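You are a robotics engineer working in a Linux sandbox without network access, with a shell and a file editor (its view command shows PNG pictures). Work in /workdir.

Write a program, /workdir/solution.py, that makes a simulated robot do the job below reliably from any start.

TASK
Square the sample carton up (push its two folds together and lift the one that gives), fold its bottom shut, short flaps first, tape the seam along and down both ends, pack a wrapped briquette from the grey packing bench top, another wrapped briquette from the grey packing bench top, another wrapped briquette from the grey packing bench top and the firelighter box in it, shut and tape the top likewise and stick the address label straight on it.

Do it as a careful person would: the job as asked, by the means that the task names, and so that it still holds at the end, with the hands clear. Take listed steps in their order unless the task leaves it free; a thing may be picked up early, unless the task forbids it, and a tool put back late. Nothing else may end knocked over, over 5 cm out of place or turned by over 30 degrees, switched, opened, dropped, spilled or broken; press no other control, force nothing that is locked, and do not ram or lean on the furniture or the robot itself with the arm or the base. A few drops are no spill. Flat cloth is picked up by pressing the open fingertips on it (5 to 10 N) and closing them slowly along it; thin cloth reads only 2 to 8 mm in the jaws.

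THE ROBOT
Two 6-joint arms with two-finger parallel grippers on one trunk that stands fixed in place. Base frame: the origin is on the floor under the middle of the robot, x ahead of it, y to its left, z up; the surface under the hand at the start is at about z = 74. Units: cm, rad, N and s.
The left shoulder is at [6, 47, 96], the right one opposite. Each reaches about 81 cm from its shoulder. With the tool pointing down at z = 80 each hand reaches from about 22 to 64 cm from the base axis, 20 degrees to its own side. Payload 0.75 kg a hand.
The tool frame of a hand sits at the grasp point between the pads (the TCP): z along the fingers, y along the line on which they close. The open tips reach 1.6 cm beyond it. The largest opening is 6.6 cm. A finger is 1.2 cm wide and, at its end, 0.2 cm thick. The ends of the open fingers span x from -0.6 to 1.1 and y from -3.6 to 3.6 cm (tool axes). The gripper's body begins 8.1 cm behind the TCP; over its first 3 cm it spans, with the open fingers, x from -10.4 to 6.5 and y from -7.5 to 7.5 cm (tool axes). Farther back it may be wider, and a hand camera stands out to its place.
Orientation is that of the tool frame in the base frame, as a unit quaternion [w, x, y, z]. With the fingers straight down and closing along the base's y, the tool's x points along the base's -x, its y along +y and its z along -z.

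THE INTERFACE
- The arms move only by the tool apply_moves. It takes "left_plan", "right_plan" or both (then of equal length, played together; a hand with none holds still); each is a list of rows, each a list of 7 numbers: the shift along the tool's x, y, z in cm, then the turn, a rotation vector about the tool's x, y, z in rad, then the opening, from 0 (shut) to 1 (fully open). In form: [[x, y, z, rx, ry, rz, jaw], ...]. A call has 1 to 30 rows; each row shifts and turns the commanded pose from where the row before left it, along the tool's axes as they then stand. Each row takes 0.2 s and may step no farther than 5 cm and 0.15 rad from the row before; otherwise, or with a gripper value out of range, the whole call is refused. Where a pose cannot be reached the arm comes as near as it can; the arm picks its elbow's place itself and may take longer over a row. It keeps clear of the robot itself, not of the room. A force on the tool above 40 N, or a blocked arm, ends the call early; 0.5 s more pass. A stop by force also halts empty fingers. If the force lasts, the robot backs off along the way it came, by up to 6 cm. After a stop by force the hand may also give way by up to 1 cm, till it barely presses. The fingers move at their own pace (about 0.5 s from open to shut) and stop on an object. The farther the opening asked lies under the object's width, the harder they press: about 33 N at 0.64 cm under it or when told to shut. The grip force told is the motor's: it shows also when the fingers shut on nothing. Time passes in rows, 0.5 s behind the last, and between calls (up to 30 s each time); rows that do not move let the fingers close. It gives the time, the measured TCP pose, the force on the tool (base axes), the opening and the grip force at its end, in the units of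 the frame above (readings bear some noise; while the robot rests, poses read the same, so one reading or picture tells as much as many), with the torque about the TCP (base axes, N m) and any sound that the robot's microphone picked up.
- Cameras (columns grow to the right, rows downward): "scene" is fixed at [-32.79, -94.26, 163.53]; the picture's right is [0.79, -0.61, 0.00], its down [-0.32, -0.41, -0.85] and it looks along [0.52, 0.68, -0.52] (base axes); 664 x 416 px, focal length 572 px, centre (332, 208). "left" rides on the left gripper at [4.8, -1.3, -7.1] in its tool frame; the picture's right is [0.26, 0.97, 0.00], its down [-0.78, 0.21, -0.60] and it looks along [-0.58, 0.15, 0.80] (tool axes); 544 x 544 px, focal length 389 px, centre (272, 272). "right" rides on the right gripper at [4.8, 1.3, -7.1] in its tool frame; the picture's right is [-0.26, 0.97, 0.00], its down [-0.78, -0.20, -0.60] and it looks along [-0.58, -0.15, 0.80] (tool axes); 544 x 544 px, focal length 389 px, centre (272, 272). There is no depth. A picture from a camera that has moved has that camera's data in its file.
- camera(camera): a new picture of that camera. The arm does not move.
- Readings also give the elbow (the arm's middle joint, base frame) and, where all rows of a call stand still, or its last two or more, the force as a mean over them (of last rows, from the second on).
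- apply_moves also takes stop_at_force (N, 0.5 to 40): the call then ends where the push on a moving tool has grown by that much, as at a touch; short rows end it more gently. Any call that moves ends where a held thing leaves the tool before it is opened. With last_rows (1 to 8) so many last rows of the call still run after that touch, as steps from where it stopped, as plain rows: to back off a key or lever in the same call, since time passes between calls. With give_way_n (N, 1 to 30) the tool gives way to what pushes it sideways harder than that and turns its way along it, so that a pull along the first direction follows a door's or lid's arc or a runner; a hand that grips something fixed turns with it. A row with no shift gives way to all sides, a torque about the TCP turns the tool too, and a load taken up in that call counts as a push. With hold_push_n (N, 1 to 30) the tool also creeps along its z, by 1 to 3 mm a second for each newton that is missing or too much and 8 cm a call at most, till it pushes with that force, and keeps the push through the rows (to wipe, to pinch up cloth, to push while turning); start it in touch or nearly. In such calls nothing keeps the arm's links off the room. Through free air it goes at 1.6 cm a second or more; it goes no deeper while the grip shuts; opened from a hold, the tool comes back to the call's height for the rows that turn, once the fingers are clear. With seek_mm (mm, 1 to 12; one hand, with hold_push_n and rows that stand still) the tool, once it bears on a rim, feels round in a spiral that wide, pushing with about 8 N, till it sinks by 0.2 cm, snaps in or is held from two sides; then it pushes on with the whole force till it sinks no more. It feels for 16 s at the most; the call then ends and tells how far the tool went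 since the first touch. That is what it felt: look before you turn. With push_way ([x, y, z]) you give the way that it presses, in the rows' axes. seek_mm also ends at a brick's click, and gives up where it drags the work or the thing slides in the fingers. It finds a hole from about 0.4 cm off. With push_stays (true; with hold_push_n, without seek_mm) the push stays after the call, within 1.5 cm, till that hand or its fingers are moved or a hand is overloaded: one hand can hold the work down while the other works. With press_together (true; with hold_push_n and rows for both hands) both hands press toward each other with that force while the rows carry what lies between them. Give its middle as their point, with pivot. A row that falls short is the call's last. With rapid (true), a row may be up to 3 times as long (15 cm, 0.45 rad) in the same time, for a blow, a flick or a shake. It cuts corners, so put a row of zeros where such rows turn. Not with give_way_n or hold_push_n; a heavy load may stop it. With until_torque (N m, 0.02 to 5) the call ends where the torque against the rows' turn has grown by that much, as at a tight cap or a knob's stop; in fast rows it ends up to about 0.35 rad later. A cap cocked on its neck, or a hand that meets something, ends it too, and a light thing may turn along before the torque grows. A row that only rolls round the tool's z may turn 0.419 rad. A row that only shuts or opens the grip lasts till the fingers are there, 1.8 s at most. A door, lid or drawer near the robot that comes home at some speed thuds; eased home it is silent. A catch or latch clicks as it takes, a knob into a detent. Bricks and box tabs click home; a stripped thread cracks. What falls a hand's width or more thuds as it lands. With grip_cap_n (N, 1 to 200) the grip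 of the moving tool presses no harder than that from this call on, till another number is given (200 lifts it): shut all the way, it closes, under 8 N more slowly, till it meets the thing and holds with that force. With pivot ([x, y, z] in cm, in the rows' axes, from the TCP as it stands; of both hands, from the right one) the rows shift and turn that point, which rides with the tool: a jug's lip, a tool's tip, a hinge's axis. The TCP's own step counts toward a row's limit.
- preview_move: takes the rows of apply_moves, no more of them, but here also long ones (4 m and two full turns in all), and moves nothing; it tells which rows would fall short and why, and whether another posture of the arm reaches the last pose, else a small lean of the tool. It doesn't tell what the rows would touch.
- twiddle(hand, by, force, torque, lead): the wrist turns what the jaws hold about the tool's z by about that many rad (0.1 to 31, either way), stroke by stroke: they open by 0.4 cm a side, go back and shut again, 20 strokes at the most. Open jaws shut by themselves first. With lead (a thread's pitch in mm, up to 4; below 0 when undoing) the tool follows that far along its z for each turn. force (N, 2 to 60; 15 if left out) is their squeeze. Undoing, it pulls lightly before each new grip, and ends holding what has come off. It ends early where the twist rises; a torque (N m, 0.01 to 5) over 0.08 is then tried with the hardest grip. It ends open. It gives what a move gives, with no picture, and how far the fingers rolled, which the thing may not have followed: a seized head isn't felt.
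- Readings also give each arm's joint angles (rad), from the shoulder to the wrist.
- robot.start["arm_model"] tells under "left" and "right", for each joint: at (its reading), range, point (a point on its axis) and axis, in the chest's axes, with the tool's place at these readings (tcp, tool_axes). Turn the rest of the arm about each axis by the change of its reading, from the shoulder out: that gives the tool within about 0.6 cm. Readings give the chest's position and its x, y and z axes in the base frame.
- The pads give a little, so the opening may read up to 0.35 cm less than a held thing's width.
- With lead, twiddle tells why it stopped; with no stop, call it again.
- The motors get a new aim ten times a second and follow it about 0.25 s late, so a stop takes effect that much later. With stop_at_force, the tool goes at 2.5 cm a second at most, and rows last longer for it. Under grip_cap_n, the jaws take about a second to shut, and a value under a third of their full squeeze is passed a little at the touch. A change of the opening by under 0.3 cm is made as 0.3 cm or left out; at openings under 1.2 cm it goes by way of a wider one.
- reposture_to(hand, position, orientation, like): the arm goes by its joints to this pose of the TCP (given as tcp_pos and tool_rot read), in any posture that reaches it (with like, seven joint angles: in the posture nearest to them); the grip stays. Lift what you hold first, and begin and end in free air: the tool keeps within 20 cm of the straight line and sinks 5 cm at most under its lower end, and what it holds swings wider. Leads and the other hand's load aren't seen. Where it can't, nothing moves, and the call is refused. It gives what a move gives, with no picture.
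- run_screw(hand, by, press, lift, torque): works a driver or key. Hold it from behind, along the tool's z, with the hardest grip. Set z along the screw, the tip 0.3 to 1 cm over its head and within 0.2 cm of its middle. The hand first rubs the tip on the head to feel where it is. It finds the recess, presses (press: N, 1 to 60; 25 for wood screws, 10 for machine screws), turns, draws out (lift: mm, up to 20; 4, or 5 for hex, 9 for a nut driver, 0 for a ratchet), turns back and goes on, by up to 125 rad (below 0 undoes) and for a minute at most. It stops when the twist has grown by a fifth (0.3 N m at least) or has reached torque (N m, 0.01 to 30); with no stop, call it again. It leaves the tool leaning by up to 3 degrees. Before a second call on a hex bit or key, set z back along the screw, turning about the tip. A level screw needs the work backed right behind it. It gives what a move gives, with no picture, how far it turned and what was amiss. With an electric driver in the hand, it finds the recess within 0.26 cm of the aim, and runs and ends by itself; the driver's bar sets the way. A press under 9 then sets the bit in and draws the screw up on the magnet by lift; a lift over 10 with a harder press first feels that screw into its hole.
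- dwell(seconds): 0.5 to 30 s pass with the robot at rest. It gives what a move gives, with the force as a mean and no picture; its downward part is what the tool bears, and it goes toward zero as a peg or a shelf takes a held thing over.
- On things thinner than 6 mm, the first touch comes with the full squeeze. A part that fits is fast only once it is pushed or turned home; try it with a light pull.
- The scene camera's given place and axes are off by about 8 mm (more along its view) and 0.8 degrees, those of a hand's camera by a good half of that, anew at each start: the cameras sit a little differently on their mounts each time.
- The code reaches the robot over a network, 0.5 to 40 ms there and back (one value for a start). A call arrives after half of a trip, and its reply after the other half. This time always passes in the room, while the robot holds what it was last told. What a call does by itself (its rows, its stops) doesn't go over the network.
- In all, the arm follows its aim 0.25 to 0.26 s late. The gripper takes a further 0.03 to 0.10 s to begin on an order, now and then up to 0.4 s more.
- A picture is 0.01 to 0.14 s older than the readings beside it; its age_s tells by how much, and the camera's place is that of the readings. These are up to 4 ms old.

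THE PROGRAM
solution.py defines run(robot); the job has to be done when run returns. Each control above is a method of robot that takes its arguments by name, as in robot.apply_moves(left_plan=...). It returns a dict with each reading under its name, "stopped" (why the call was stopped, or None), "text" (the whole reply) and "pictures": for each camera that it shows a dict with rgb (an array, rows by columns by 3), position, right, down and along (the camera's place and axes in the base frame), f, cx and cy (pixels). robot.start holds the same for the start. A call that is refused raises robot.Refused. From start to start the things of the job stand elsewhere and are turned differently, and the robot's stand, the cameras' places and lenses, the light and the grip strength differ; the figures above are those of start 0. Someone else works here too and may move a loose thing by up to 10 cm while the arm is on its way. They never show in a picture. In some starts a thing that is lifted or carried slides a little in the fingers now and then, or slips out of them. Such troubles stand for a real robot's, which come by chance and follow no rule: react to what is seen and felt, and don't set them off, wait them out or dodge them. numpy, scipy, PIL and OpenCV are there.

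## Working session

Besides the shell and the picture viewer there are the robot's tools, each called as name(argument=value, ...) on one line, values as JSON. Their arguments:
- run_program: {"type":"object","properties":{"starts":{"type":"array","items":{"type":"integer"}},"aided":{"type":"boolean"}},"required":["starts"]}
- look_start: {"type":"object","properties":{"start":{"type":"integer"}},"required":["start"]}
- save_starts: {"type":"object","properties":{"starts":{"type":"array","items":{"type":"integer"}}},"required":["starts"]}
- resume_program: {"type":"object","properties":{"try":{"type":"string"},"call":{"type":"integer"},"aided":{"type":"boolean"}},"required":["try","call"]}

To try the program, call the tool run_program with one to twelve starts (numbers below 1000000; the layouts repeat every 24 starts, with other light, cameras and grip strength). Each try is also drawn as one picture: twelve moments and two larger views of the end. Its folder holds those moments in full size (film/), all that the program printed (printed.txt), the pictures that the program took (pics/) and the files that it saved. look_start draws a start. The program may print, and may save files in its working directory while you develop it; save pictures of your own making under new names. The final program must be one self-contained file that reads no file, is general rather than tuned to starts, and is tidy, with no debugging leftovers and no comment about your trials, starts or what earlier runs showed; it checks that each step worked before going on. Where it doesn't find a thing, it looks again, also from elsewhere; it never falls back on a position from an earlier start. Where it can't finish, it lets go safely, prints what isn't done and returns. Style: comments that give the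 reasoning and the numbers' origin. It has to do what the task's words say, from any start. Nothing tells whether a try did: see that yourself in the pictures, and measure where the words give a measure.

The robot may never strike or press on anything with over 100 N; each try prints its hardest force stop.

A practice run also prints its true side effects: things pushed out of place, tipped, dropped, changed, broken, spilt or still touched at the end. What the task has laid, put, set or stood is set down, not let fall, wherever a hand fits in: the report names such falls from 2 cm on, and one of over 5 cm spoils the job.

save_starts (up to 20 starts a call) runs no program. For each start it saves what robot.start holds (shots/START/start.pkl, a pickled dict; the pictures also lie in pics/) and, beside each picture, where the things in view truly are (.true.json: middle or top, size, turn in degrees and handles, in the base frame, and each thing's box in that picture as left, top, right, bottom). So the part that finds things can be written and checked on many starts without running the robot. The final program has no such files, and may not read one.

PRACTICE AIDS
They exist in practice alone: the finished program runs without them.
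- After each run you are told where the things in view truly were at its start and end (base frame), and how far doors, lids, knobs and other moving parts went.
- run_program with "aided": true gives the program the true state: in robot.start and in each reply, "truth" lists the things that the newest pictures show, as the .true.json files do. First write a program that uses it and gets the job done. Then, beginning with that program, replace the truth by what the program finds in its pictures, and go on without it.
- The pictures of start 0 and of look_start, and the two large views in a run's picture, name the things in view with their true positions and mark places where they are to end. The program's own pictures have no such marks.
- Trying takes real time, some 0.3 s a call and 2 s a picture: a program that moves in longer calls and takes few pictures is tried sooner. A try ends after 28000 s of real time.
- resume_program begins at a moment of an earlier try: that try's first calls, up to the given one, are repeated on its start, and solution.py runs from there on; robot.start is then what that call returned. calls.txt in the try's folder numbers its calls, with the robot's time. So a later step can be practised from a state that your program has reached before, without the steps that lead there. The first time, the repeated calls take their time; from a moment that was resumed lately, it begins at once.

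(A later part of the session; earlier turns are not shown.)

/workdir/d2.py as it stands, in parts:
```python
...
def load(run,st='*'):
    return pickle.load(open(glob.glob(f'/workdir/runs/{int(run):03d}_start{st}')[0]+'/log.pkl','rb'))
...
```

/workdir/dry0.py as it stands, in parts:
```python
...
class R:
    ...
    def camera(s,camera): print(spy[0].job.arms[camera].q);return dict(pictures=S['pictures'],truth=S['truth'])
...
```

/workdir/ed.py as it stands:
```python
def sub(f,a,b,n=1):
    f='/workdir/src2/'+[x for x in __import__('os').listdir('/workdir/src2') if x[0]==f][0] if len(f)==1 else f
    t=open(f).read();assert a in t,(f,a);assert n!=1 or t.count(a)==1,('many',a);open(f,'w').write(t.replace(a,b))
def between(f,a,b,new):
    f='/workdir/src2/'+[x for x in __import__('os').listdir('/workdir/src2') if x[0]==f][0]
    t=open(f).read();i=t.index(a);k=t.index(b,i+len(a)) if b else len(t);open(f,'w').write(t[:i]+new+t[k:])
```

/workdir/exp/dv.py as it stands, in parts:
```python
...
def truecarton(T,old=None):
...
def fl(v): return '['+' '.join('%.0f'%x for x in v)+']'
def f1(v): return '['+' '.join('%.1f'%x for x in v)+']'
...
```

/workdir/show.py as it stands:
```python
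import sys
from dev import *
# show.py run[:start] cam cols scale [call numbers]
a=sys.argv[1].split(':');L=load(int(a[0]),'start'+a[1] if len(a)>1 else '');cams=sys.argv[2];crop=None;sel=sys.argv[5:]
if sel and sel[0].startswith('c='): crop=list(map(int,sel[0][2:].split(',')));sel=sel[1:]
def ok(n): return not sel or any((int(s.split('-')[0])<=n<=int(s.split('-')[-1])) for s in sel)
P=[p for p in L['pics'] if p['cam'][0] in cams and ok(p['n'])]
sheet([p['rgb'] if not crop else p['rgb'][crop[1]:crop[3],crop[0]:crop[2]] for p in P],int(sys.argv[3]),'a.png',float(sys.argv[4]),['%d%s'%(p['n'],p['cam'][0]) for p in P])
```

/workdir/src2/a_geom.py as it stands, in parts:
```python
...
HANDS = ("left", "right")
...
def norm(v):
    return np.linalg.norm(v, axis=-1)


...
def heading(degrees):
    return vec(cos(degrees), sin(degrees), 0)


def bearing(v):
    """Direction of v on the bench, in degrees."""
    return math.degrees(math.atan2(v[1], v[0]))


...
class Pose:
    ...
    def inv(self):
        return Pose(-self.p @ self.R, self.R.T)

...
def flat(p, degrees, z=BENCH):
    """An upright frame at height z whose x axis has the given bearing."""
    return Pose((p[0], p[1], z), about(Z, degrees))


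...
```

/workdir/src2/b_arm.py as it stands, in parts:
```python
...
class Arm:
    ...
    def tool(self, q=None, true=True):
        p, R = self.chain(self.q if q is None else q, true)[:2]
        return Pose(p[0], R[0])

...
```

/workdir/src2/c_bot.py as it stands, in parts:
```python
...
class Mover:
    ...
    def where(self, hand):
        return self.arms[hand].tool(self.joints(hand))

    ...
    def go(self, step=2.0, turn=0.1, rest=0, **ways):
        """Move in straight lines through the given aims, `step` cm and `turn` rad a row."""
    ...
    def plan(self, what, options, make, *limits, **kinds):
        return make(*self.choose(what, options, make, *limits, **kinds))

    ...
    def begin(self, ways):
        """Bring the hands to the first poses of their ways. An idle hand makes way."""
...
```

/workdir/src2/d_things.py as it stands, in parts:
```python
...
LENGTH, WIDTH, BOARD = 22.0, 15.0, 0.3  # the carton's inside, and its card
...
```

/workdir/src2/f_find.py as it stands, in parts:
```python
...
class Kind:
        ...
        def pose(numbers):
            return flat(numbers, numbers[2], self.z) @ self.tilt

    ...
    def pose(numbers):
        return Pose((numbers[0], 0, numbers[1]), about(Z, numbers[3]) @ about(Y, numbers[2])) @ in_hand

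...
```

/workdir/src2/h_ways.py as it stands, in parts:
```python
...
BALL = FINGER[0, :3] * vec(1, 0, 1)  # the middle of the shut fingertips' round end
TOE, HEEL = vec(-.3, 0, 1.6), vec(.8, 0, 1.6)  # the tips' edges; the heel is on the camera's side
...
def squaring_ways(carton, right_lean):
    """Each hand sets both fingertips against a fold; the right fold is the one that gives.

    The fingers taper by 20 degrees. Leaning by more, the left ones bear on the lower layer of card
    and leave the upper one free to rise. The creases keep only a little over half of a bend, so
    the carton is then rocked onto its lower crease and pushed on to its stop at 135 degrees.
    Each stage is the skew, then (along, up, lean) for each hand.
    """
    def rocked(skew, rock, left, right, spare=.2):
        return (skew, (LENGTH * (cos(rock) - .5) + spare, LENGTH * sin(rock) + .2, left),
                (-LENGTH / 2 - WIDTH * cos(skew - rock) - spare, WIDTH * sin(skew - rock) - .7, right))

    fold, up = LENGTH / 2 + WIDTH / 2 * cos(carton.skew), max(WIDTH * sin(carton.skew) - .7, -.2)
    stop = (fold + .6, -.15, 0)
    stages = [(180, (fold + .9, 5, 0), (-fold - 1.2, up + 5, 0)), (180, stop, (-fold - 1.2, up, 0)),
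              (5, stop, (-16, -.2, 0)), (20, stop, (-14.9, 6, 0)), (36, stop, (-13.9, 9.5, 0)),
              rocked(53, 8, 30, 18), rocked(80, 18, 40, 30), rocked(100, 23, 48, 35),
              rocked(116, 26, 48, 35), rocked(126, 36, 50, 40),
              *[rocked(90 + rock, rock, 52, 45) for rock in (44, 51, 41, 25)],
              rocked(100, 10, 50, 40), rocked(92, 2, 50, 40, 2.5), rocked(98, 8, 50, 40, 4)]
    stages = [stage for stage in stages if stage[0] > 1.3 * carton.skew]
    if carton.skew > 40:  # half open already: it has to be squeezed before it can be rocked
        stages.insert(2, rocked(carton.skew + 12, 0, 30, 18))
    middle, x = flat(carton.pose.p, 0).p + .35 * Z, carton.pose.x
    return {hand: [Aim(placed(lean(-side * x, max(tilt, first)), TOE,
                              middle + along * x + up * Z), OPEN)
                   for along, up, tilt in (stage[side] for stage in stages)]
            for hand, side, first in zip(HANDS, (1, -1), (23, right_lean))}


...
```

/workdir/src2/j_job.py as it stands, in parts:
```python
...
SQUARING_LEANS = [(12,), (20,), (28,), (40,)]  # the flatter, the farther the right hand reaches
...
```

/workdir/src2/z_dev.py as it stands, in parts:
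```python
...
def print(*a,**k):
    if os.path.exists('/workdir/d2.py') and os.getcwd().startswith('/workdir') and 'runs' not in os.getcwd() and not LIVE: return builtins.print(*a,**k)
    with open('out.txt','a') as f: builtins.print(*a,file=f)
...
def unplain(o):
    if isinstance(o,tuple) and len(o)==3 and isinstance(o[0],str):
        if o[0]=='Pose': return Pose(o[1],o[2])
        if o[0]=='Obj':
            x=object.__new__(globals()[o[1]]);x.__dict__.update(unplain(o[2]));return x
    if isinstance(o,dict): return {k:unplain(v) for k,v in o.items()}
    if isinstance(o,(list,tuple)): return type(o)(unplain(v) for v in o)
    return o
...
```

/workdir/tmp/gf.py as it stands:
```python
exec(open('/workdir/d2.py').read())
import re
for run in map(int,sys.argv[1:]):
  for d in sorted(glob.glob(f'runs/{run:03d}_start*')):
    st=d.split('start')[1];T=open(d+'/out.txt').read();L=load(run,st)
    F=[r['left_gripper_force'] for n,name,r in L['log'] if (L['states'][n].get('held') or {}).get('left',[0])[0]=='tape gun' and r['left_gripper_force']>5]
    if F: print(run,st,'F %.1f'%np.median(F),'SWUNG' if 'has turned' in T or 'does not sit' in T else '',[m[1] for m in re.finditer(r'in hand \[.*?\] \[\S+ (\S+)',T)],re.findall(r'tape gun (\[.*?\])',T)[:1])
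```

View /workdir/tmp/a.png

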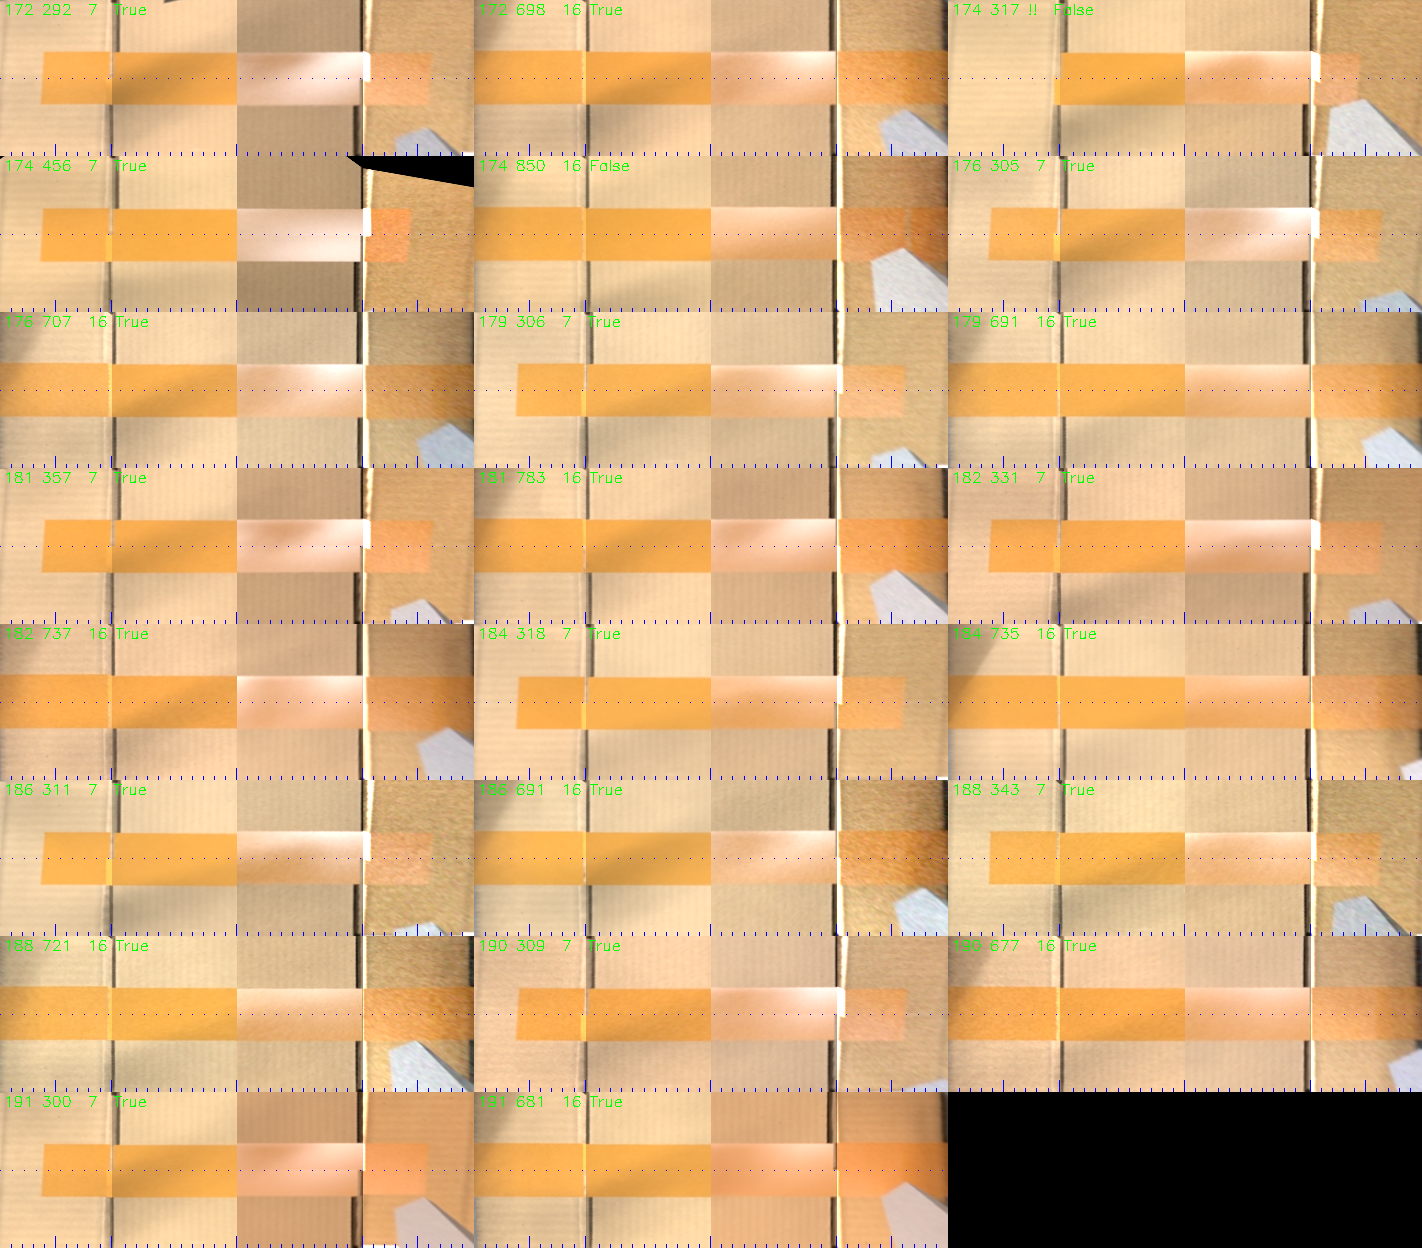

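```bash
cd /workdir && cat tmp/sqf.py | cut -c1-250; cat lg.py | cut -c1-250
```

```text
import sys;A=sys.argv[1:];sys.argv=sys.argv[:1]
exec(open('/workdir/sim.py').read())
for st,pl in((25,(36,22,77)),(39,(34,28,84)),(33,(33,30,77))):
    r=R();r.start,S=world(int(st));j=Ideal(r);j.__dict__.update(unplain(S));j.choose_spot();fixed=j.boxes('carton',*GOODS);now=j.carton
    p=flat_carton(*pl);print(st,j.slides(now,p),box_distance(p.skewed(90).points(),fixed).min(),[why(j,squaring_ways(p,l),touch=('bench',),ignore=('carton',*GOODS)) for l in(12,20,28)])
    for h in HANDS:
        print(h,[(a,b,round(j.rate({h:turning_way(p.skewed(90),j.standing(-1),90,h,-90,a,b)},ignore=('carton',*GOODS))[0].item(),1)) for a in(20,35,50) for b in(35,20,5,-20,-35)])
exec(open('/workdir/d2.py').read())
a=sys.argv[1].split(':');L=load(a[0],a[1] if len(a)>1 else '*');lo,hi=map(int,sys.argv[2].split('-'));hs=sys.argv[3] if len(sys.argv)>3 else 'lr'
for n,name,r in L['log']:
    if lo<=n<=hi:
        S=unplain(L['states'][n]);F=S['carton'].lid if len(sys.argv)<5 else Pose();o=f'#{n} {name[:3]}'
        for h in HANDS:
            if h[0] in hs:
                A=S['arms'][h];m=A.tool(np.delete(r[h+'_joint angles'],2));c=A.tool()
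                o+=f" | {h[0]} {f1(F.inv()@(c@BALL))} d{f1((m@BALL-c@BALL)@F.R)} P{fl(A.push[:3]@F.R)} F{fl(np.array(r[h+'_ft_force'])@F.R)} g{r[h+'_finger_gap']:.1f}"
        print(o,r.get('heard',''),(r['stopped'] or '')[:80])
```

View /workdir/runs/099_start171/film/10_225s.png

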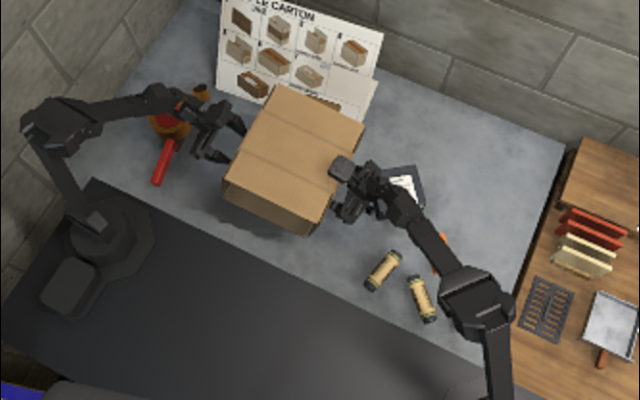

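```bash
cd /workdir && cat > tmp/sql.py <<'E'
exec(open('/workdir/d2.py').read())
for run in sys.argv[1:]:
  for d in sorted(glob.glob(f'runs/{int(run):03d}_start*')):
    st=d.split('start')[1];L=load(run,st);o=''
    for n,name,r in L['log']:
        S=L['states'][n]
        if S.get('k')==2 and len(S['carton_was'])==3 and name=='apply_moves' and o.count('|')<4:
            S=unplain(S);F=S['carton'].lid
            if not o: o=f"{st} {fl([*F.p[:2],bearing(F.x)])}"
            o+=' |'
            for h in HANDS:
                A=S['arms'][h];m=A.tool(np.delete(r[h+'_joint angles'],2));c=A.tool()
                o+=f" {f1((m@BALL-c@BALL)@F.R)}{norm(np.array(r[h+'_ft_force'])):.0f}"
    print(o)
E
./py tmp/sql.py 97 99
```

```text
144 [34 28 87] | [0.5 0.3 -0.1]6 [-0.7 -0.5 -0.8]4 | [0.1 0.1 -0.2]5 [-0.0 -0.4 0.6]7 | [1.1 -0.3 -0.1]8 [-0.4 -0.8 0.4]5 | [-0.1 0.2 0.0]2 [-0.2 -0.0 -0.7]7
145 [37 22 67] | [2.2 0.5 -0.4]13 [-0.6 -0.0 -0.7]0 | [0.5 0.0 -0.2]4 [-0.1 -0.0 -0.5]6 | [1.1 -0.0 -0.1]7 [-0.3 -0.1 -0.5]3 | [0.1 -0.0 -0.1]2 [-0.1 0.1 -0.3]7
146 [37 17 67] | [2.3 0.4 -0.4]10 [-0.6 0.1 -0.6]2 | [0.5 0.2 -0.2]5 [-0.2 0.1 -0.6]4 | [0.9 0.1 -0.2]6 [-0.4 -0.1 -0.6]2 | [0.0 0.3 -0.3]3 [-0.2 0.1 -0.3]5
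149 [35 20 73] | [2.1 0.2 -0.4]13 [-0.8 -0.4 -1.0]4 | [0.3 -0.1 -0.3]3 [-0.2 -0.1 -0.6]5 | [1.0 -0.4 -0.1]6 [-0.4 -0.3 -0.8]3 | [0.0 -0.1 -0.1]3 [0.1 -0.0 -0.5]5
151 [34 29 86] | [0.6 -0.1 0.1]6 [-0.7 -0.5 -0.7]5 | [0.3 0.2 0.0]4 [-0.1 -0.5 0.6]6 | [1.1 -0.1 0.1]8 [-0.4 -0.9 0.4]4 | [0.0 -0.0 0.1]3 [-0.1 0.1 -0.6]9
153 [33 31 79] | [0.6 0.1 -0.2]7 [-0.3 -0.4 -0.7]2 | [0.2 -0.1 -0.3]5 [0.0 -0.4 0.6]6 | [1.2 -0.1 -0.3]12 [-0.2 -0.7 0.5]6 | [-0.2 -0.0 -0.1]3 [-0.0 0.1 -0.5]7
154 [34 14 90] | [1.5 -0.4 -0.6]11 [-1.3 -0.9 -0.6]5 | [0.3 -0.2 -0.0]3 [-0.3 -0.1 -0.6]5 | [0.8 -0.6 -0.2]6 [-0.8 -0.8 -0.5]5 | [0.1 -0.0 -0.2]5 [-0.2 0.1 -0.2]5
156 [38 22 66] | [2.3 0.7 -0.3]13 [-0.6 -0.0 -0.9]2 | [0.5 0.2 -0.3]5 [-0.1 -0.0 -0.7]5 | [1.2 0.0 -0.3]7 [-0.3 -0.0 -0.8]3 | [0.1 0.2 -0.1]3 [0.1 -0.1 -0.5]5
159 [36 29 74] | [0.8 0.1 -0.2]9 [-0.4 -0.1 -0.9]5 | [0.2 0.0 -0.1]4 [0.1 -0.2 0.6]7 | [1.2 0.0 -0.2]9 [-0.1 -0.4 0.5]3 | [0.0 0.2 0.0]2 [-0.2 0.1 -0.6]8
161 [36 23 81] | [1.9 -0.0 -0.2]12 [-1.1 -0.9 -0.8]4 | [0.5 -0.3 0.1]4 [-0.3 -0.1 -0.7]5 | [0.8 -0.5 0.2]4 [-0.6 -0.5 -0.8]3 | [0.1 -0.2 -0.1]3 [-0.1 0.1 -0.5]6
163 [35 15 71] | [2.2 0.1 -0.4]12 [-0.7 -0.2 -0.7]2 | [0.6 -0.1 -0.2]4 [-0.2 0.1 -0.4]3 | [1.3 -0.5 -0.1]7 [-0.4 -0.0 -0.6]3 | [0.0 -0.3 -0.1]4 [-0.0 0.2 -0.0]5
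165 [34 29 85] | [0.6 0.1 -0.1]7 [-0.5 -0.7 -0.8]5 | [0.1 0.1 -0.2]5 [0.1 -0.5 0.7]7 | [1.1 -0.3 -0.2]9 [-0.5 -1.3 0.5]6 | [-0.1 0.0 -0.3]3 [-0.1 -0.0 -0.7]8
171 [36 19 88] | [1.5 -0.2 -0.3]10 [-1.4 -1.2 -0.8]5 | [2.9 -1.4 -0.5]19 [-2.8 -3.3 -2.1]13 | [0.9 -0.5 -0.1]2 [-1.7 -1.6 -1.4]3 | [0.1 -0.0 -0.0]1 [0.0 0.0 0.2]8
172 [35 19 75] | [2.0 0.1 -0.3]11 [-0.9 -0.6 -0.9]3 | [0.5 -0.1 -0.2]4 [-0.3 -0.1 -0.7]4 | [0.9 -0.3 -0.0]4 [-0.4 -0.3 -0.7]3 | [0.0 0.1 -0.1]2 [-0.2 0.1 -0.4]5
174 [35 11 82] | [1.8 -0.1 -0.5]12 [-1.1 -1.0 -0.7]7 | [0.3 -0.1 -0.3]4 [-0.3 -0.1 -0.5]4 | [1.0 -0.6 -0.3]6 [-0.6 -0.6 -0.5]4 | [-0.1 0.1 -0.2]4 [-0.1 -0.1 -0.3]4
176 [38 19 74] | [2.2 0.2 -0.4]12 [-0.7 -0.6 -1.0]2 | [0.3 -0.2 -0.1]4 [-0.1 -0.1 -0.7]6 | [1.1 -0.4 -0.1]5 [-0.4 -0.4 -0.9]3 | [-0.0 0.1 -0.1]2 [0.0 0.2 -0.5]5
179 [33 24 89] | [1.4 -0.3 -0.3]12 [-1.5 -1.3 -1.0]4 | [0.2 -0.1 0.0]3 [-0.3 -0.2 -0.8]6 | [0.6 -0.5 0.1]5 [-0.7 -0.7 -0.8]4 | [0.0 -0.2 -0.1]4 [0.1 0.2 -0.8]5
181 [35 19 90] | [1.7 -0.3 -0.3]12 [-1.4 -1.5 -0.9]5 | [0.1 -0.0 0.0]4 [-0.2 -0.3 -0.5]5 | [0.6 -0.4 0.0]6 [-0.8 -1.1 -0.7]4 | [0.0 0.3 -0.2]4 [0.1 0.0 -0.3]6
182 [34 19 90] | [1.5 -0.1 -0.4]11 [-1.5 -1.4 -0.8]5 | [0.2 -0.1 -0.1]3 [-0.2 -0.2 -0.6]5 | [0.7 -0.4 -0.1]7 [-0.9 -0.9 -0.8]4 | [-0.0 0.1 0.0]3 [-0.0 0.1 -0.5]6
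184 [35 26 90] | [1.6 -0.0 -0.2]11 [-1.4 -1.5 -0.9]4 | [2.9 -1.1 -0.3]18 [-2.6 -3.2 -2.1]10 | [0.6 -0.2 0.0]4 [-0.7 -0.6 -1.1]2 | [0.2 0.1 0.0]3 [-0.1 -0.0 -0.4]8
186 [34 14 90] | [1.5 -0.3 -0.5]11 [-1.4 -1.1 -0.8]6 | [0.2 -0.2 -0.2]3 [-0.2 -0.2 -0.5]4 | [0.7 -0.4 -0.2]6 [-0.8 -0.8 -0.6]4 | [-0.0 0.1 -0.2]4 [-0.1 0.0 -0.4]6
188 [35 20 74] | [2.3 0.2 -0.3]13 [-0.6 -0.6 -1.0]5 | [0.4 0.0 -0.2]3 [-0.0 0.0 -0.7]4 | [1.1 -0.3 0.0]7 [-0.3 -0.2 -0.9]3 | [-0.1 0.0 -0.0]2 [-0.0 0.0 -0.5]6
190 [35 29 75] | [1.0 0.3 -0.3]8 [-0.5 -0.2 -0.8]3 | [0.4 0.1 -0.1]4 [0.0 -0.1 0.7]7 | [1.3 0.1 -0.2]8 [-0.2 -0.3 0.6]4 | [0.1 0.0 -0.3]2 [-0.1 0.1 -0.5]7
191 [34 24 90] | [1.4 -0.1 -0.1]11 [-1.5 -1.4 -0.9]4 | [0.4 -0.0 -0.1]4 [-0.3 -0.2 -0.9]7 | [0.5 -0.4 0.1]4 [-0.7 -0.8 -0.9]4 | [0.1 0.1 -0.1]4 [-0.0 0.1 -0.5]7
```

```bash
cd /workdir && cat > exp/o.py <<'E'
ATTEMPTS=1
def tr(j,F,tag=''):
    s=j.robot;s.camera(camera='scene');C=truecarton(s.fresh,j.carton);G=F.inv()@C.pose
    a,b=LENGTH/2*X,WIDTH/2*heading(180-C.skew)
    o=f'#{s.n} {tag} skew {C.skew:.0f} rock {np.degrees(np.arcsin(G.x[2])):.0f} yaw {bearing(G.x):.0f} tip {np.degrees(np.arcsin(G.z[2])):.0f} Lf {f1(G@(a-b))} Rf {f1(G@(b-a))} low {f1(G@(-a-b))}'
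    for h in HANDS: o+=f' {h[0]} {f1(F.inv()@(j.where(h)@TOE))} {norm(np.array(j.reply[h+"_ft_force"])):.0f}'
    print(o)
def main(j):
    j.robot.verbose=False;j.loud=2
    before=j.carton;F=flat(before.pose.p,bearing(before.pose.x))
    ways = j.plan("square the carton", SQUARING_LEANS, functools.partial(squaring_ways, before),1, -.6, touch=("bench",), ignore=("carton",))
    j.begin(ways)
    for k in range(1,len(ways['left'])):
        j.go(step=.8,**{h:w[k] for h,w in ways.items()});tr(j,F,k)
E
./m 99:171 106
```

```text
(no output)
```

resume_program(try="099_start171", call=106, aided=true)

```text
start 171: the program ran to its end; ended at 241 s after 34 calls; force stops 0; side effects: none; picture: runs/100_start171/film.png
truly, at the start (base frame, cm): wrapped briquette middle [29.9, -13.8, 75.9], turned -15.0 degrees; sample carton inside top [34.6, 29.6, 81.8], turned -78.0 degrees; wrapped briquette middle [27.6, -25.0, 75.9], turned -136.0 degrees; wrapped briquette middle [26.5, -3.2, 75.9], turned -23.0 degrees; firelighter box middle [40.0, -24.5, 75.5], turned -141.0 degrees; address label middle [47.0, -10.4, 81.5], turned -53.0 degrees; sample carton front bottom flap middle [30.3, 28.6, 74.2], turned to 0.0 degrees (shut 90.0, open 0.0); sample carton back bottom flap middle [33.5, 14.0, 75.1], turned to 0.0 degrees (shut 90.0, open 0.0); sample carton left bottom flap middle [29.9, 32.1, 74.8], turned to 0.0 degrees (shut 90.0, open 0.0); sample carton back wall middle [42.2, 15.9, 75.1], turned to 178.0 degrees (shut 90.0, open 0.0); sample carton left wall middle [38.2, 34.0, 74.8], turned to 2.0 degrees (shut 90.0, open 0.0); sample carton right bottom flap middle [34.6, 10.6, 74.4], turned to -0.0 degrees (shut 90.0, open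 0.0); sample carton left top flap middle [46.5, 35.8, 74.8], turned to 0.0 degrees (shut 90.0, open 0.0); sample carton front top flap middle [47.6, 32.5, 74.2], turned to 0.0 degrees (shut 90.0, open 0.0); sample carton back top flap middle [50.8, 17.8, 75.1], turned to 0.0 degrees (shut 90.0, open 0.0); label feeder middle [49.1, -8.8, 77.7], turned -53.0 degrees
truly, at the end (base frame, cm): sample carton middle [36.8, 24.8, 74.2], turned -93.0 degrees; sample carton inside top [32.3, 25.0, 81.8], turned -93.0 degrees; wrapped briquette middle [27.6, -25.0, 75.9], turned -136.0 degrees; wrapped briquette middle [29.9, -13.8, 75.9], turned -15.0 degrees; firelighter box middle [40.0, -24.5, 75.5], turned -141.0 degrees; address label middle [47.0, -10.4, 81.5], turned -53.0 degrees; sample carton left wall middle [37.0, 29.7, 78.8], turned to 35.1 degrees (shut 90.0, open 0.0); sample carton left bottom flap middle [28.5, 30.1, 78.8], turned to 0.0 degrees (shut 90.0, open 0.0); sample carton left top flap middle [45.5, 29.4, 78.8], turned to 0.0 degrees (shut 90.0, open 0.0); sample carton back wall middle [36.3, 12.5, 83.2], turned to 144.9 degrees (shut 90.0, open 0.0); sample carton right wall middle [36.0, 7.5, 78.5], turned to 35.1 degrees (shut 90.0, open 0.0); sample carton front bottom flap middle [27.9, 25.2, 74.2], turned to 0.1 degrees (shut 90.0, open 0.0); sample carton back bottom flap middle [27.4, 12.9, 83.2], turned to 0.0 degrees (shut 90.0, open 0.0); sample carton back top flap middle [45.1, 12.1, 83.2], turned to 0.1 degrees (shut 90.0, open 0.0); sample carton right bottom flap middle [27.6, 8.0, 78.6], turned to 1.0 degrees (shut 90.0, open 0.0); sample carton right top flap middle [44.5, 7.2, 78.5], turned to -0.0 degrees (shut 90.0, open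 0.0)
truly, parts that move: sample carton front bottom flap turns from 90 (shut) to 0 (open) degrees: 0 at the start, 0 to 0.1 on the way, 0.1 at the end; sample carton back bottom flap turns from 90 (shut) to 0 (open) degrees: 0 at the start, 0 to 0 on the way, 0 at the end; sample carton left bottom flap turns from 90 (shut) to 0 (open) degrees: 0 at the start, 0 to 0 on the way, 0 at the end; sample carton back wall turns from 90 (shut) to 0 (open) degrees: 178 at the start, 85.9 to 178 on the way, 144.9 at the end; sample carton left wall turns from 90 (shut) to 0 (open) degrees: 2 at the start, 2 to 94.1 on the way, 35.1 at the end; sample carton right bottom flap turns from 90 (shut) to 0 (open) degrees: -0 at the start, -0 to 1.9 on the way, 1 at the end; sample carton left top flap turns from 90 (shut) to 0 (open) degrees: 0 at the start, 0 to 0 on the way, 0 at the end; sample carton front top flap turns from 90 (shut) to 0 (open) degrees: 0 at the start, 0 to 0.1 on the way, 0 at the end
```

```bash
cd /workdir && grep -v reposture runs/100_*/out.txt | cut -c1-220; ./py show.py 100:171 s 4 1 100-200
```

```text
   square the carton [12] 1.6  l/39: r/39:
#110 1 skew 2 rock 0 yaw 0 tip 0 Lf [18.8 -0.1 0.4] Rf [-18.2 -0.3 0.9] low [-3.2 -0.2 0.4] l [19.2 0.1 0.5] 17 r [-19.6 0.1 0.5] 2
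#112 2 skew 2 rock 0 yaw 1 tip 0 Lf [19.9 -0.3 0.5] Rf [-17.1 -1.0 0.9] low [-2.1 -0.7 0.4] l [19.5 -0.0 0.5] 19 r [-17.4 -1.0 0.2] 21
#114 3 skew 2 rock -7 yaw 2 tip 0 Lf [20.0 -0.3 0.5] Rf [-16.7 -1.3 5.5] low [-1.9 -0.9 3.1] l [19.6 -0.1 0.5] 18 r [-16.9 -1.4 4.8] 14
#116 4 skew 2 rock -14 yaw 2 tip 0 Lf [20.1 -0.4 0.5] Rf [-15.6 -1.9 9.8] low [-1.2 -1.3 5.7] l [19.8 -0.3 0.5] 16 r [-16.0 -2.0 8.9] 15
#118 5 skew 2 rock -10 yaw 1 tip 0 Lf [13.2 -0.7 3.1] Rf [-23.1 -1.3 10.3] low [-8.5 -1.0 7.1] l [12.8 -0.4 3.2] 12 r [-23.3 -1.3 9.6] 7
#120 6 skew 73 rock 18 yaw -0 tip -0 Lf [11.0 -0.2 7.0] Rf [-18.5 -0.2 12.7] low [-10.0 -0.2 0.3] l [10.7 0.2 7.0] 4 r [-18.9 -0.1 12.0] 3
#122 7 skew 94 rock 18 yaw 0 tip -1 Lf [10.0 -0.4 9.1] Rf [-14.7 -0.6 16.8] low [-10.9 -0.4 2.3] l [9.7 0.0 9.0] 2 r [-14.7 -0.2 14.4] 6
#124 8 skew 66 rock -10 yaw 2 tip -1 Lf [10.5 -0.6 9.8] Rf [-14.9 -1.5 28.1] low [-11.2 -1.2 13.6] l [10.1 -0.2 9.7] 11 r [-12.2 -1.0 14.6] 14
#126 9 skew 75 rock 3 yaw 2 tip -0 Lf [9.8 -1.4 13.1] Rf [-16.6 -2.6 26.3] low [-12.2 -2.4 12.0] l [9.4 -1.0 13.0] 15 r [-13.2 -2.2 13.0] 10
#128 10 skew 80 rock 11 yaw 3 tip 1 Lf [8.6 -2.0 15.5] Rf [-18.4 -3.2 25.2] low [-13.0 -3.2 11.2] l [8.2 -1.7 15.5] 21 r [-14.0 -3.0 12.1] 15
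#130 11 skew 87 rock 17 yaw 3 tip 1 Lf [7.3 -2.7 17.5] Rf [-19.0 -3.9 24.9] low [-13.7 -3.9 10.9] l [6.9 -2.3 17.4] 25 r [-14.8 -3.8 11.9] 20
#132 12 skew 81 rock 10 yaw 4 tip -1 Lf [8.4 -1.6 14.8] Rf [-18.0 -3.6 25.2] low [-13.3 -3.1 11.0] l [7.9 -1.2 14.7] 16 r [-14.4 -3.4 12.0] 14
#134 13 skew 62 rock -7 yaw 2 tip -1 Lf [10.4 -0.7 9.8] Rf [-16.8 -1.8 26.4] low [-11.5 -1.4 12.4] l [10.0 -0.3 9.7] 6 r [-12.6 -1.0 13.3] 6
#136 14 skew 48 rock -21 yaw 0 tip -0 Lf [11.2 -0.3 4.5] Rf [-14.8 -0.6 26.3] low [-9.4 -0.4 12.3] l [10.9 0.1 4.5] 3 r [-11.2 -0.1 14.9] 5
#138 15 skew 50 rock -14 yaw 0 tip 0 Lf [13.5 -0.4 0.4] Rf [-14.6 -0.4 19.0] low [-7.9 -0.4 5.6] l [13.5 0.1 1.4] 2 r [-13.5 0.1 14.2] 6
#140 16 skew 36 rock 0 yaw -1 tip 0 Lf [17.0 -0.6 0.4] Rf [-17.2 -0.3 9.1] low [-5.0 -0.4 0.4] l [14.7 0.1 3.5] 4 r [-14.9 0.1 14.3] 6
```

```bash
cd /workdir && cat > tmp/e.py <<'E'
from ed import *
sub('h','''rocked(53, 8, 30, 18), rocked(80, 18, 40, 30), rocked(100, 23, 48, 35),
              rocked(116, 26, 48, 35), rocked(126, 36, 50, 40),''','''rocked(53, 12, 30, 18), rocked(80, 26, 40, 22), rocked(100, 34, 48, 28),
              rocked(116, 38, 48, 35), rocked(126, 41, 50, 40),''')
E
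PYTHONPATH=. python3 tmp/e.py; ./m 99:171 106
```

```text
(no output)
```

resume_program(try="099_start171", call=106, aided=true)

```text
start 171: the program ran to its end; ended at 240 s after 34 calls; force stops 0; side effects: none; picture: runs/101_start171/film.png
truly, at the start (base frame, cm): wrapped briquette middle [29.9, -13.8, 75.9], turned -15.0 degrees; sample carton inside top [34.6, 29.6, 81.8], turned -78.0 degrees; wrapped briquette middle [27.6, -25.0, 75.9], turned -136.0 degrees; wrapped briquette middle [26.5, -3.2, 75.9], turned -23.0 degrees; firelighter box middle [40.0, -24.5, 75.5], turned -141.0 degrees; address label middle [47.0, -10.4, 81.5], turned -53.0 degrees; sample carton front bottom flap middle [30.3, 28.6, 74.2], turned to 0.0 degrees (shut 90.0, open 0.0); sample carton back bottom flap middle [33.5, 14.0, 75.1], turned to 0.0 degrees (shut 90.0, open 0.0); sample carton left bottom flap middle [29.9, 32.1, 74.8], turned to 0.0 degrees (shut 90.0, open 0.0); sample carton back wall middle [42.2, 15.9, 75.1], turned to 178.0 degrees (shut 90.0, open 0.0); sample carton left wall middle [38.2, 34.0, 74.8], turned to 2.0 degrees (shut 90.0, open 0.0); sample carton right bottom flap middle [34.6, 10.6, 74.4], turned to -0.0 degrees (shut 90.0, open 0.0); sample carton left top flap middle [46.5, 35.8, 74.8], turned to 0.0 degrees (shut 90.0, open 0.0); sample carton front top flap middle [47.6, 32.5, 74.2], turned to 0.0 degrees (shut 90.0, open 0.0); sample carton back top flap middle [50.8, 17.8, 75.1], turned to 0.0 degrees (shut 90.0, open 0.0); label feeder middle [49.1, -8.8, 77.7], turned -53.0 degrees
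truly, at the end (base frame, cm): sample carton middle [36.3, 19.2, 74.2], turned -91.0 degrees; sample carton inside top [31.9, 19.3, 81.8], turned -91.0 degrees; wrapped briquette middle [27.6, -25.0, 75.9], turned -136.0 degrees; wrapped briquette middle [29.9, -13.8, 75.9], turned -15.0 degrees; firelighter box middle [40.0, -24.5, 75.5], turned -141.0 degrees; address label middle [47.0, -10.4, 81.5], turned -53.0 degrees; sample carton left wall middle [36.6, 29.2, 81.8], turned to 81.5 degrees (shut 90.0, open 0.0); sample carton right wall middle [36.0, 6.9, 81.8], turned to 81.5 degrees (shut 90.0, open 0.0); sample carton left bottom flap middle [28.1, 29.4, 81.8], turned to 0.0 degrees (shut 90.0, open 0.0); sample carton left top flap middle [45.1, 29.0, 81.8], turned to 0.0 degrees (shut 90.0, open 0.0); sample carton right bottom flap middle [27.5, 7.1, 81.7], turned to -0.0 degrees (shut 90.0, open 0.0); sample carton right top flap middle [44.5, 6.7, 81.7], turned to -0.0 degrees (shut 90.0, open 0.0); sample carton back wall middle [36.3, 17.0, 89.4], turned to 98.5 degrees (shut 90.0, open 0.0); sample carton back bottom flap middle [27.4, 17.2, 89.4], turned to 0.0 degrees (shut 90.0, open 0.0); sample carton back top flap middle [45.1, 16.8, 89.4], turned to 0.0 degrees (shut 90.0, open 0.0); sample carton front bottom flap middle [27.4, 19.4, 74.2], turned to 0.1 degrees (shut 90.0, open 0.0)
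truly, parts that move: sample carton front bottom flap turns from 90 (shut) to 0 (open) degrees: 0 at the start, 0 to 0.1 on the way, 0.1 at the end; sample carton back bottom flap turns from 90 (shut) to 0 (open) degrees: 0 at the start, 0 to 0 on the way, 0 at the end; sample carton left bottom flap turns from 90 (shut) to 0 (open) degrees: 0 at the start, 0 to 0 on the way, 0 at the end; sample carton back wall turns from 90 (shut) to 0 (open) degrees: 178 at the start, 45 to 178 on the way, 98.5 at the end; sample carton left wall turns from 90 (shut) to 0 (open) degrees: 2 at the start, 2 to 135 on the way, 81.5 at the end; sample carton right bottom flap turns from 90 (shut) to 0 (open) degrees: -0 at the start, -0 to -0 on the way, -0 at the end; sample carton left top flap turns from 90 (shut) to 0 (open) degrees: 0 at the start, 0 to 0 on the way, 0 at the end; sample carton front top flap turns from 90 (shut) to 0 (open) degrees: 0 at the start, 0 to 0 on the way, 0 at the end
```

```bash
cd /workdir && grep -v reposture runs/101_*/out.txt | cut -c1-220
```

```text
   square the carton [12] 1.6  l/38: r/38:
#110 1 skew 2 rock 0 yaw 0 tip -0 Lf [18.8 -0.1 0.4] Rf [-18.2 -0.3 0.8] low [-3.2 -0.2 0.3] l [19.2 0.2 0.5] 19 r [-19.7 0.0 0.5] 2
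#112 2 skew 2 rock 0 yaw 1 tip 0 Lf [20.0 -0.3 0.5] Rf [-17.0 -1.0 0.8] low [-2.0 -0.7 0.4] l [19.6 -0.0 0.5] 18 r [-17.3 -1.0 0.3] 19
#114 3 skew 2 rock -7 yaw 2 tip 0 Lf [20.0 -0.3 0.5] Rf [-16.6 -1.4 5.4] low [-1.8 -1.0 3.1] l [19.6 -0.1 0.5] 18 r [-16.9 -1.4 4.8] 13
#116 4 skew 2 rock -13 yaw 2 tip 0 Lf [20.1 -0.4 0.5] Rf [-15.7 -1.9 9.4] low [-1.3 -1.3 5.5] l [19.8 -0.2 0.5] 16 r [-16.0 -1.9 8.7] 14
#118 5 skew 2 rock -6 yaw 1 tip 0 Lf [12.9 -0.7 4.7] Rf [-23.8 -1.1 9.3] low [-9.0 -0.9 7.1] l [12.4 -0.5 4.7] 11 r [-24.1 -1.1 8.6] 6
#120 6 skew 74 rock 26 yaw -1 tip 0 Lf [9.7 -0.4 10.0] Rf [-20.1 -0.1 11.7] low [-10.1 -0.2 0.5] l [9.5 -0.2 10.0] 4 r [-20.5 -0.1 11.2] 3
#122 7 skew 96 rock 34 yaw -0 tip 0 Lf [8.0 -0.4 12.8] Rf [-17.2 -0.3 13.6] low [-10.2 -0.4 0.4] l [7.7 -0.2 12.7] 3 r [-17.7 -0.3 13.1] 6
#124 8 skew 113 rock 38 yaw -0 tip -1 Lf [7.2 -0.3 14.0] Rf [-14.0 -0.4 15.0] low [-10.2 -0.1 0.5] l [6.9 0.0 14.0] 4 r [-14.6 -0.3 14.3] 6
#126 9 skew 124 rock 41 yaw -0 tip -1 Lf [6.4 -0.3 14.9] Rf [-12.1 -0.4 15.2] low [-10.1 -0.2 0.3] l [6.1 -0.1 14.8] 4 r [-12.7 -0.3 14.7] 6
#128 10 skew 132 rock 45 yaw 0 tip -0 Lf [5.6 -0.4 15.8] Rf [-10.8 -0.4 15.3] low [-10.0 -0.4 0.3] l [5.3 -0.1 15.8] 4 r [-11.5 -0.2 14.7] 3
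#130 11 skew 135 rock 51 yaw -0 tip -0 Lf [4.2 -0.7 17.4] Rf [-11.2 -0.8 15.2] low [-9.6 -0.7 0.3] l [4.0 -0.4 17.4] 6 r [-11.7 -0.7 14.6] 7
#132 12 skew 130 rock 42 yaw 1 tip -0 Lf [6.2 -0.4 15.1] Rf [-10.7 -0.6 15.3] low [-10.1 -0.5 0.3] l [5.9 -0.1 15.0] 2 r [-11.3 -0.0 14.6] 1
#134 13 skew 114 rock 26 yaw 1 tip -0 Lf [9.5 -0.2 9.9] Rf [-10.7 -0.5 15.3] low [-10.3 -0.4 0.3] l [9.2 0.0 9.8] 1 r [-11.3 0.0 14.5] 1
#136 14 skew 101 rock 11 yaw 0 tip -0 Lf [11.1 -0.2 4.5] Rf [-10.5 -0.4 15.4] low [-10.5 -0.3 0.4] l [10.9 -0.0 4.4] 2 r [-11.2 0.1 14.9] 6
#138 15 skew 82 rock 0 yaw 1 tip -0 Lf [11.4 -0.1 0.4] Rf [-12.8 -0.3 15.2] low [-10.6 -0.3 0.3] l [13.4 0.1 1.3] 4 r [-13.4 0.2 14.2] 7
#140 16 skew 82 rock 0 yaw 1 tip -0 Lf [11.4 -0.1 0.4] Rf [-12.9 -0.3 15.2] low [-10.6 -0.3 0.4] l [14.7 0.1 3.6] 3 r [-14.9 0.1 14.3] 6
```

```bash
cd /workdir && grep -v reposture runs/099_start181/out.txt | awk '/== 5/,/== 6/' | cut -c1-200;  grep -v reposture runs/099_start174/out.txt | awk '/== 6/,/== 7/' | head -22| cut -c1-150; ./py tmp/gf.py 99 | cut -c1-150
```

```text
== 5 tack the bottom shut @209 t=472.4
  #215 carton [37.2 19.8 60.8] 88 [54 80 54 87] sh 0.83 err [0.1 0.1 0.0 -0.4] true 88 [53 97 53 97]
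  #218 tape gun [27.1 48.7 9.8] err [0.1 0.1 -0.2]
   in hand [-0.1 0.1 3.2] [0.0 -10.0 0.3]
#234 l [ 37.7  23.1 110.6] d [ 0.1 -0.   0.8] r2.0 F [ 1. -0.  9.] g 2.16  {'heard': 'rip'}
  !! #235  < wrapped tack roll_tape roll(10, 0, 15, np.float64(1.5), np.float64(-7.0)) go go joint5=4.57 r15/16>
Trying to tack the bottom shut: the left arm cannot reach along its way.
#239 l [ 42.6  49.3 102.5] d [-0.1 -0.2 -0.5] r1.8 F [-3. -0. -4.] g 2.16  {'heard': 'snap'}
  #250 carton [37.3 19.8 61.1] 88 [80 79 82 87] sh 0.80 err [0.1 0.2 0.0 -0.2] true 87 [79 97 79 97]
  #253 tape gun [27.6 48.4 13.1] err [0.2 0.1 0.1]
#259 l [33.1 49.6 84.9] d [ 0.3 -0.  -1.7] r0.3 F [ 0.  1. -2.] g 0.0 stopped in row 8 (left hand): the held thing left the tool; the commanded pose is now the  
  !! #259  < wrapped tack take_gun pick_gun pick go go play>
Trying to tack the bottom shut: stopped in row 8 (left hand): the held thing left the tool; the commanded pose is now the measured one.
  #268 carton [37.3 19.8 61.2] 88 [80 80 82 87] sh 0.85 err [0.1 0.2 0.0 -0.2] true 87 [79 97 79 97]
  #277 tape gun [26.3 49.1 9.5] err [0.1 0.1 -0.5]
   in hand [0.4 0.8 0.4] [0.0 -1.4 2.6]
#293 l [ 38.   23.  110.6] d [ 0.  -0.1 -0.5] r0.5 F [1. 1. 6.] g 2.16  {'heard': 'rip'}
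#294 l [ 41.8  29.9 110.6] d [0.  0.1 0.2] r0.5 F [-3. -0.  3.] g 2.16  {'heard': 'rip, rip'}
#295 l [ 50.3  45.4 102.9] d [ 0.   0.3 -0.1] r1.4 F [-2. -1. -4.] g 2.16  {'heard': 'rip'}
#296 l [50.3 45.3 97.8] d [-0.1  0.3 -0.3] r1.1 F [ 5.  7. -4.] g 2.16  {'heard': 'rip'}
#297 l [50.4 45.5 96.7] d [-0.1  0.1 -0.3] r0.4 F [ 1.  4. -2.] g 2.16  {'heard': 'rip'}
#298 l [50.4 45.5 95.1] d [-0.   0.1 -0.1] r0.2 F [ 2.  5. -1.] g 2.16  {'heard': 'rip'}
#303 l [ 46.9  39.1 102.8] d [-0.   0.5 -0.2] r0.6 F [ 6.  5. -7.] g 2.23  {'heard': 'snap'}
  #309 carton [37.2 19.8 61.2] 87 [90 86 90 87] sh 0.86 err [0.1 0.1 0.0 -0.3] true 87 [90 97 90 97]
== 6 tape the bottom @309 t=671.9
== 6 tape the bottom @262 t=583.3
  #265 carton [35.0 17.3 67.7] 87 [90 87 90 87] sh 0.86 err [-0.2 -0.1 0.0 -0.2] true 87 [90 98 90 98]
   in hand [-0.6 1.2 0.2] [0.0 -0.3 4.2]
#286 l [ 29.8   7.4 110.1] d [ 0.  -0.   1.1] r1.9 F [ 0.  0. 14.] g 2.17  {'heard': 'rip'}
#287 l [ 36.9  24.8 111. ] d [ 0.   0.1 -0.1] r0.5 F [ 1. -3.  4.] g 2.26  {'heard': 'rip, rip, rip, rip'}
#288 l [ 38.2  28.  111.1] d [ 0.1  0.1 -0.2] r0.5 F [ 2. -2.  2.] g 2.26  {'heard': 'rip'}
#289 l [ 44.7  43.8 103.9] d [ 0.1  0.1 -0.3] r1.5 F [-2. -1. -3.] g 2.17  {'heard': 'rip'}
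#292 l [44.4 43.  96.2] d [-0.2 -1.3  0.1] r6.6 F [ 1. -0.  3.] g 2.23  {'heard': 'rip'}
#293 l [ 42.8  39.2 101.3] d [ 0.  -0.5  0.4] r6.7 F [ 3.  2. -0.] g 2.29  {'heard': 'rip'}
#297 l [ 41.7  36.5 103.4] d [ 0.1 -0.4  0.6] r7.8 F [2. 1. 0.] g 2.35  {'heard': 'rip'}
#301 l [ 44.7  43.8 114.8] d [-0.  -0.1 -0.3] r1.0 F [ 1.  0. -7.] g 2.26  {'heard': 'rip, rip, snap'}
  #311 tape gun [33.9 40.2 22.4] err [-0.1 -0.1 0.4]
  #317 carton [34.9 17.3 69.0] 87 [90 87 90 87] sh 0.81 err [-0.2 -0.1 0.0 0.0] true 87 [90 97 90 98]
  !! #329  < wrapped tape>
Trying to tape the bottom: the tape is not all along the seam and down both ends.
  #337 carton [34.9 17.3 68.9] 87 [90 87 90 86] sh 0.79 err [-0.2 -0.1 0.0 -0.1] true 87 [90 97 90 98]
  #340 tape gun [33.9 40.2 22.4] err [-0.1 -0.1 0.4]
   in hand [0.5 0.8 0.3] [0.0 -0.7 2.6]
#360 l [ 24.8  -5.8 104. ] d [ 1.4  0.8 -0.7] r4.0 F [-2. -6. -8.] g 2.52  {'heard': 'rip'}
#361 l [ 24.8  -5.8 106.2] d [ 1.4  0.7 -0.8] r4.4 F [-2. -4. -8.] g 2.52  {'heard': 'rip'}
#363 l [ 30.    7.5 111.2] d [0.2 0.2 0.3] r1.8 F [ 0. -0.  9.] g 2.17  {'heard': 'rip'}
#364 l [ 36.9  25.3 111.5] d [-0.1  0.3 -0. ] r0.5 F [ 1. -3.  4.] g 2.17  {'heard': 'rip, rip, rip, rip, rip'}
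99 172 F 33.0  ['-3.3', '-2.2', '0.5', '0.7'] ['[25.4 48.5 11.5]']
99 174 F 23.0  ['-0.9', '-0.3', '-0.7', '-0.4', '-0.7'] ['[33.1 39.9 21.4]']
99 176 F 30.0  ['0.4', '0.5', '0.9', '1.3'] ['[27.9 45.8 18.1]']
99 179 F 33.0  ['-0.9', '-1.0', '-1.1', '-1.2'] ['[27.7 53.5 9.8]']
99 181 F 30.9 SWUNG ['-10.0', '-1.4', '-0.6', '0.8', '1.3'] ['[27.1 48.7 9.8]']
99 182 F 22.9  ['-4.9', '0.7', '0.9', '0.7'] ['[26.6 48.7 10.2]']
99 184 F 33.0  ['0.3', '0.8', '-0.0', '-0.5'] ['[33.4 57.5 7.6]']
99 186 F 33.0  ['0.8', '1.8', '0.8', '0.8'] ['[26.9 43.4 10.1]']
99 188 F 29.1 SWUNG ['0.4', '0.8', '0.1', '-0.2'] ['[37.3 49.4 10.0]']
99 190 F 33.1  ['0.8', '0.6', '0.6', '0.8'] ['[26.1 58.4 10.1]']
99 191 F 21.9  ['-4.7', '-3.9', '0.3', '0.1'] ['[26.9 53.2 9.9]']
```

```bash
cd /workdir && cat sim.py | cut -c1-260; cat simall
```

```text
# ideal-robot, ideal-perception dry run of the plans: sim.py START...
exec(open('/workdir/d2.py').read())
import os,time
def world(st):
    f=f'/workdir/tmp/w{st}.pkl'
    if not os.path.exists(f):
        V,T,B,F,x=calviews(62,st);r=Fake();r.start=load(62,st)['log'][-1][2];j=Job(r);j.arms={v.arm.hand:v.arm for v in V}
        j.note_carton(flat_carton(*x));j.front,j.usable,fx=find_room(V);j.world.update(fx)
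        for n in KINDS: j.note(n,KINDS[n].find(V,j.free_cells(n)))
        pickle.dump((r.start,plain({k:v for k,v in j.__dict__.items() if k not in('robot','reply')})),open(f,'wb'))
    return pickle.load(open(f,'rb'))
class R:
    class Refused(Exception): pass
    n=0;states={}
    def any(s,**kw):
        o=dict(s.start);o['stopped']=None;s.n+=1
        for h,a in j.arms.items():
            o[h+'_joint angles']=np.insert(a.q,2,0);o[h+'_finger_gap']=KINDS[j.held[h][0]].width if h in j.held else a.gap
            for row in kw.get(h+'_plan',[]): assert np.linalg.norm(row[:3])<=5 and np.linalg.norm(row[3:6])<=.15 and 0<=row[6]<=1,row
        return o
    apply_moves=dwell=reposture_to=any
class Ideal(Job):
    def shoot(s,hand): return type("V",(),dict(mask=lambda *a,**k:0,leave_out_right_of=lambda *a:0))()
    def see(s,name,hand): p=s.things[name].p;s.look(hand,p,p+27*Z+8*unit(s.arms[hand].shoulder-p))
    def see_carton(s): return Looker.see_carton(s)
    def attempt(s,what,step,*a):
        t=time.time()
        try: step(*a)
        except Trouble as e: print('FAIL',what,e,reason(e));return False
        if time.time()-t>8: print('   slow',what,round(time.time()-t))
        return True
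    def drag(s,g): a=s.carton.pose;super().drag(g);b=s.carton.pose;print('   drag',fl([*a.p[:2],bearing(a.x)]),fl([*b.p[:2],bearing(b.x)]))
    def shift(s,n,*a): p=s.things[n].p;super().shift(n,*a);P=s.things[n];print('   shift',n[:5],fl(p[:2]),fl([*P.p[:2],bearing(P.x)]))
    def choose_spot(s): super().choose_spot();print('   spot',f1([*s.spot.p[:2],bearing(s.spot.x)]))
swing_flaps=lambda v,g:g;fit_carton=lambda v,g:(g,1);fit_held_gun=lambda v,t,g:g;taped=lambda *a:True
Kind.refine=lambda s,v,p,d:(flat(p,d,s.z),1)
STUCK_LABEL.find=lambda *a:j.carton.lid@flat((0,3),0,0)
ALLWHY=int(os.environ.get('W',0));Ideal.loud=int(os.environ.get('L',0));UPTO=int(os.environ.get('U',99))
for st in sys.argv[1:]:
    print('#### start',st);r=R();r.start,S=world(int(st));j=Ideal(r);j.__dict__.update(unplain(S));j.k=1;main(j)
(./py sim.py 24 25 26 27 28 53 30 31 56 33 58 > tmp/o1 2>&1 &  ./py sim.py 59 60 61 39 64 65 67 44 69 70 71 86 90 105 > tmp/o2 2>&1; wait); cat tmp/o1 tmp/o2 | grep -Ev "\] \[30 (0|-1|-2) "
```

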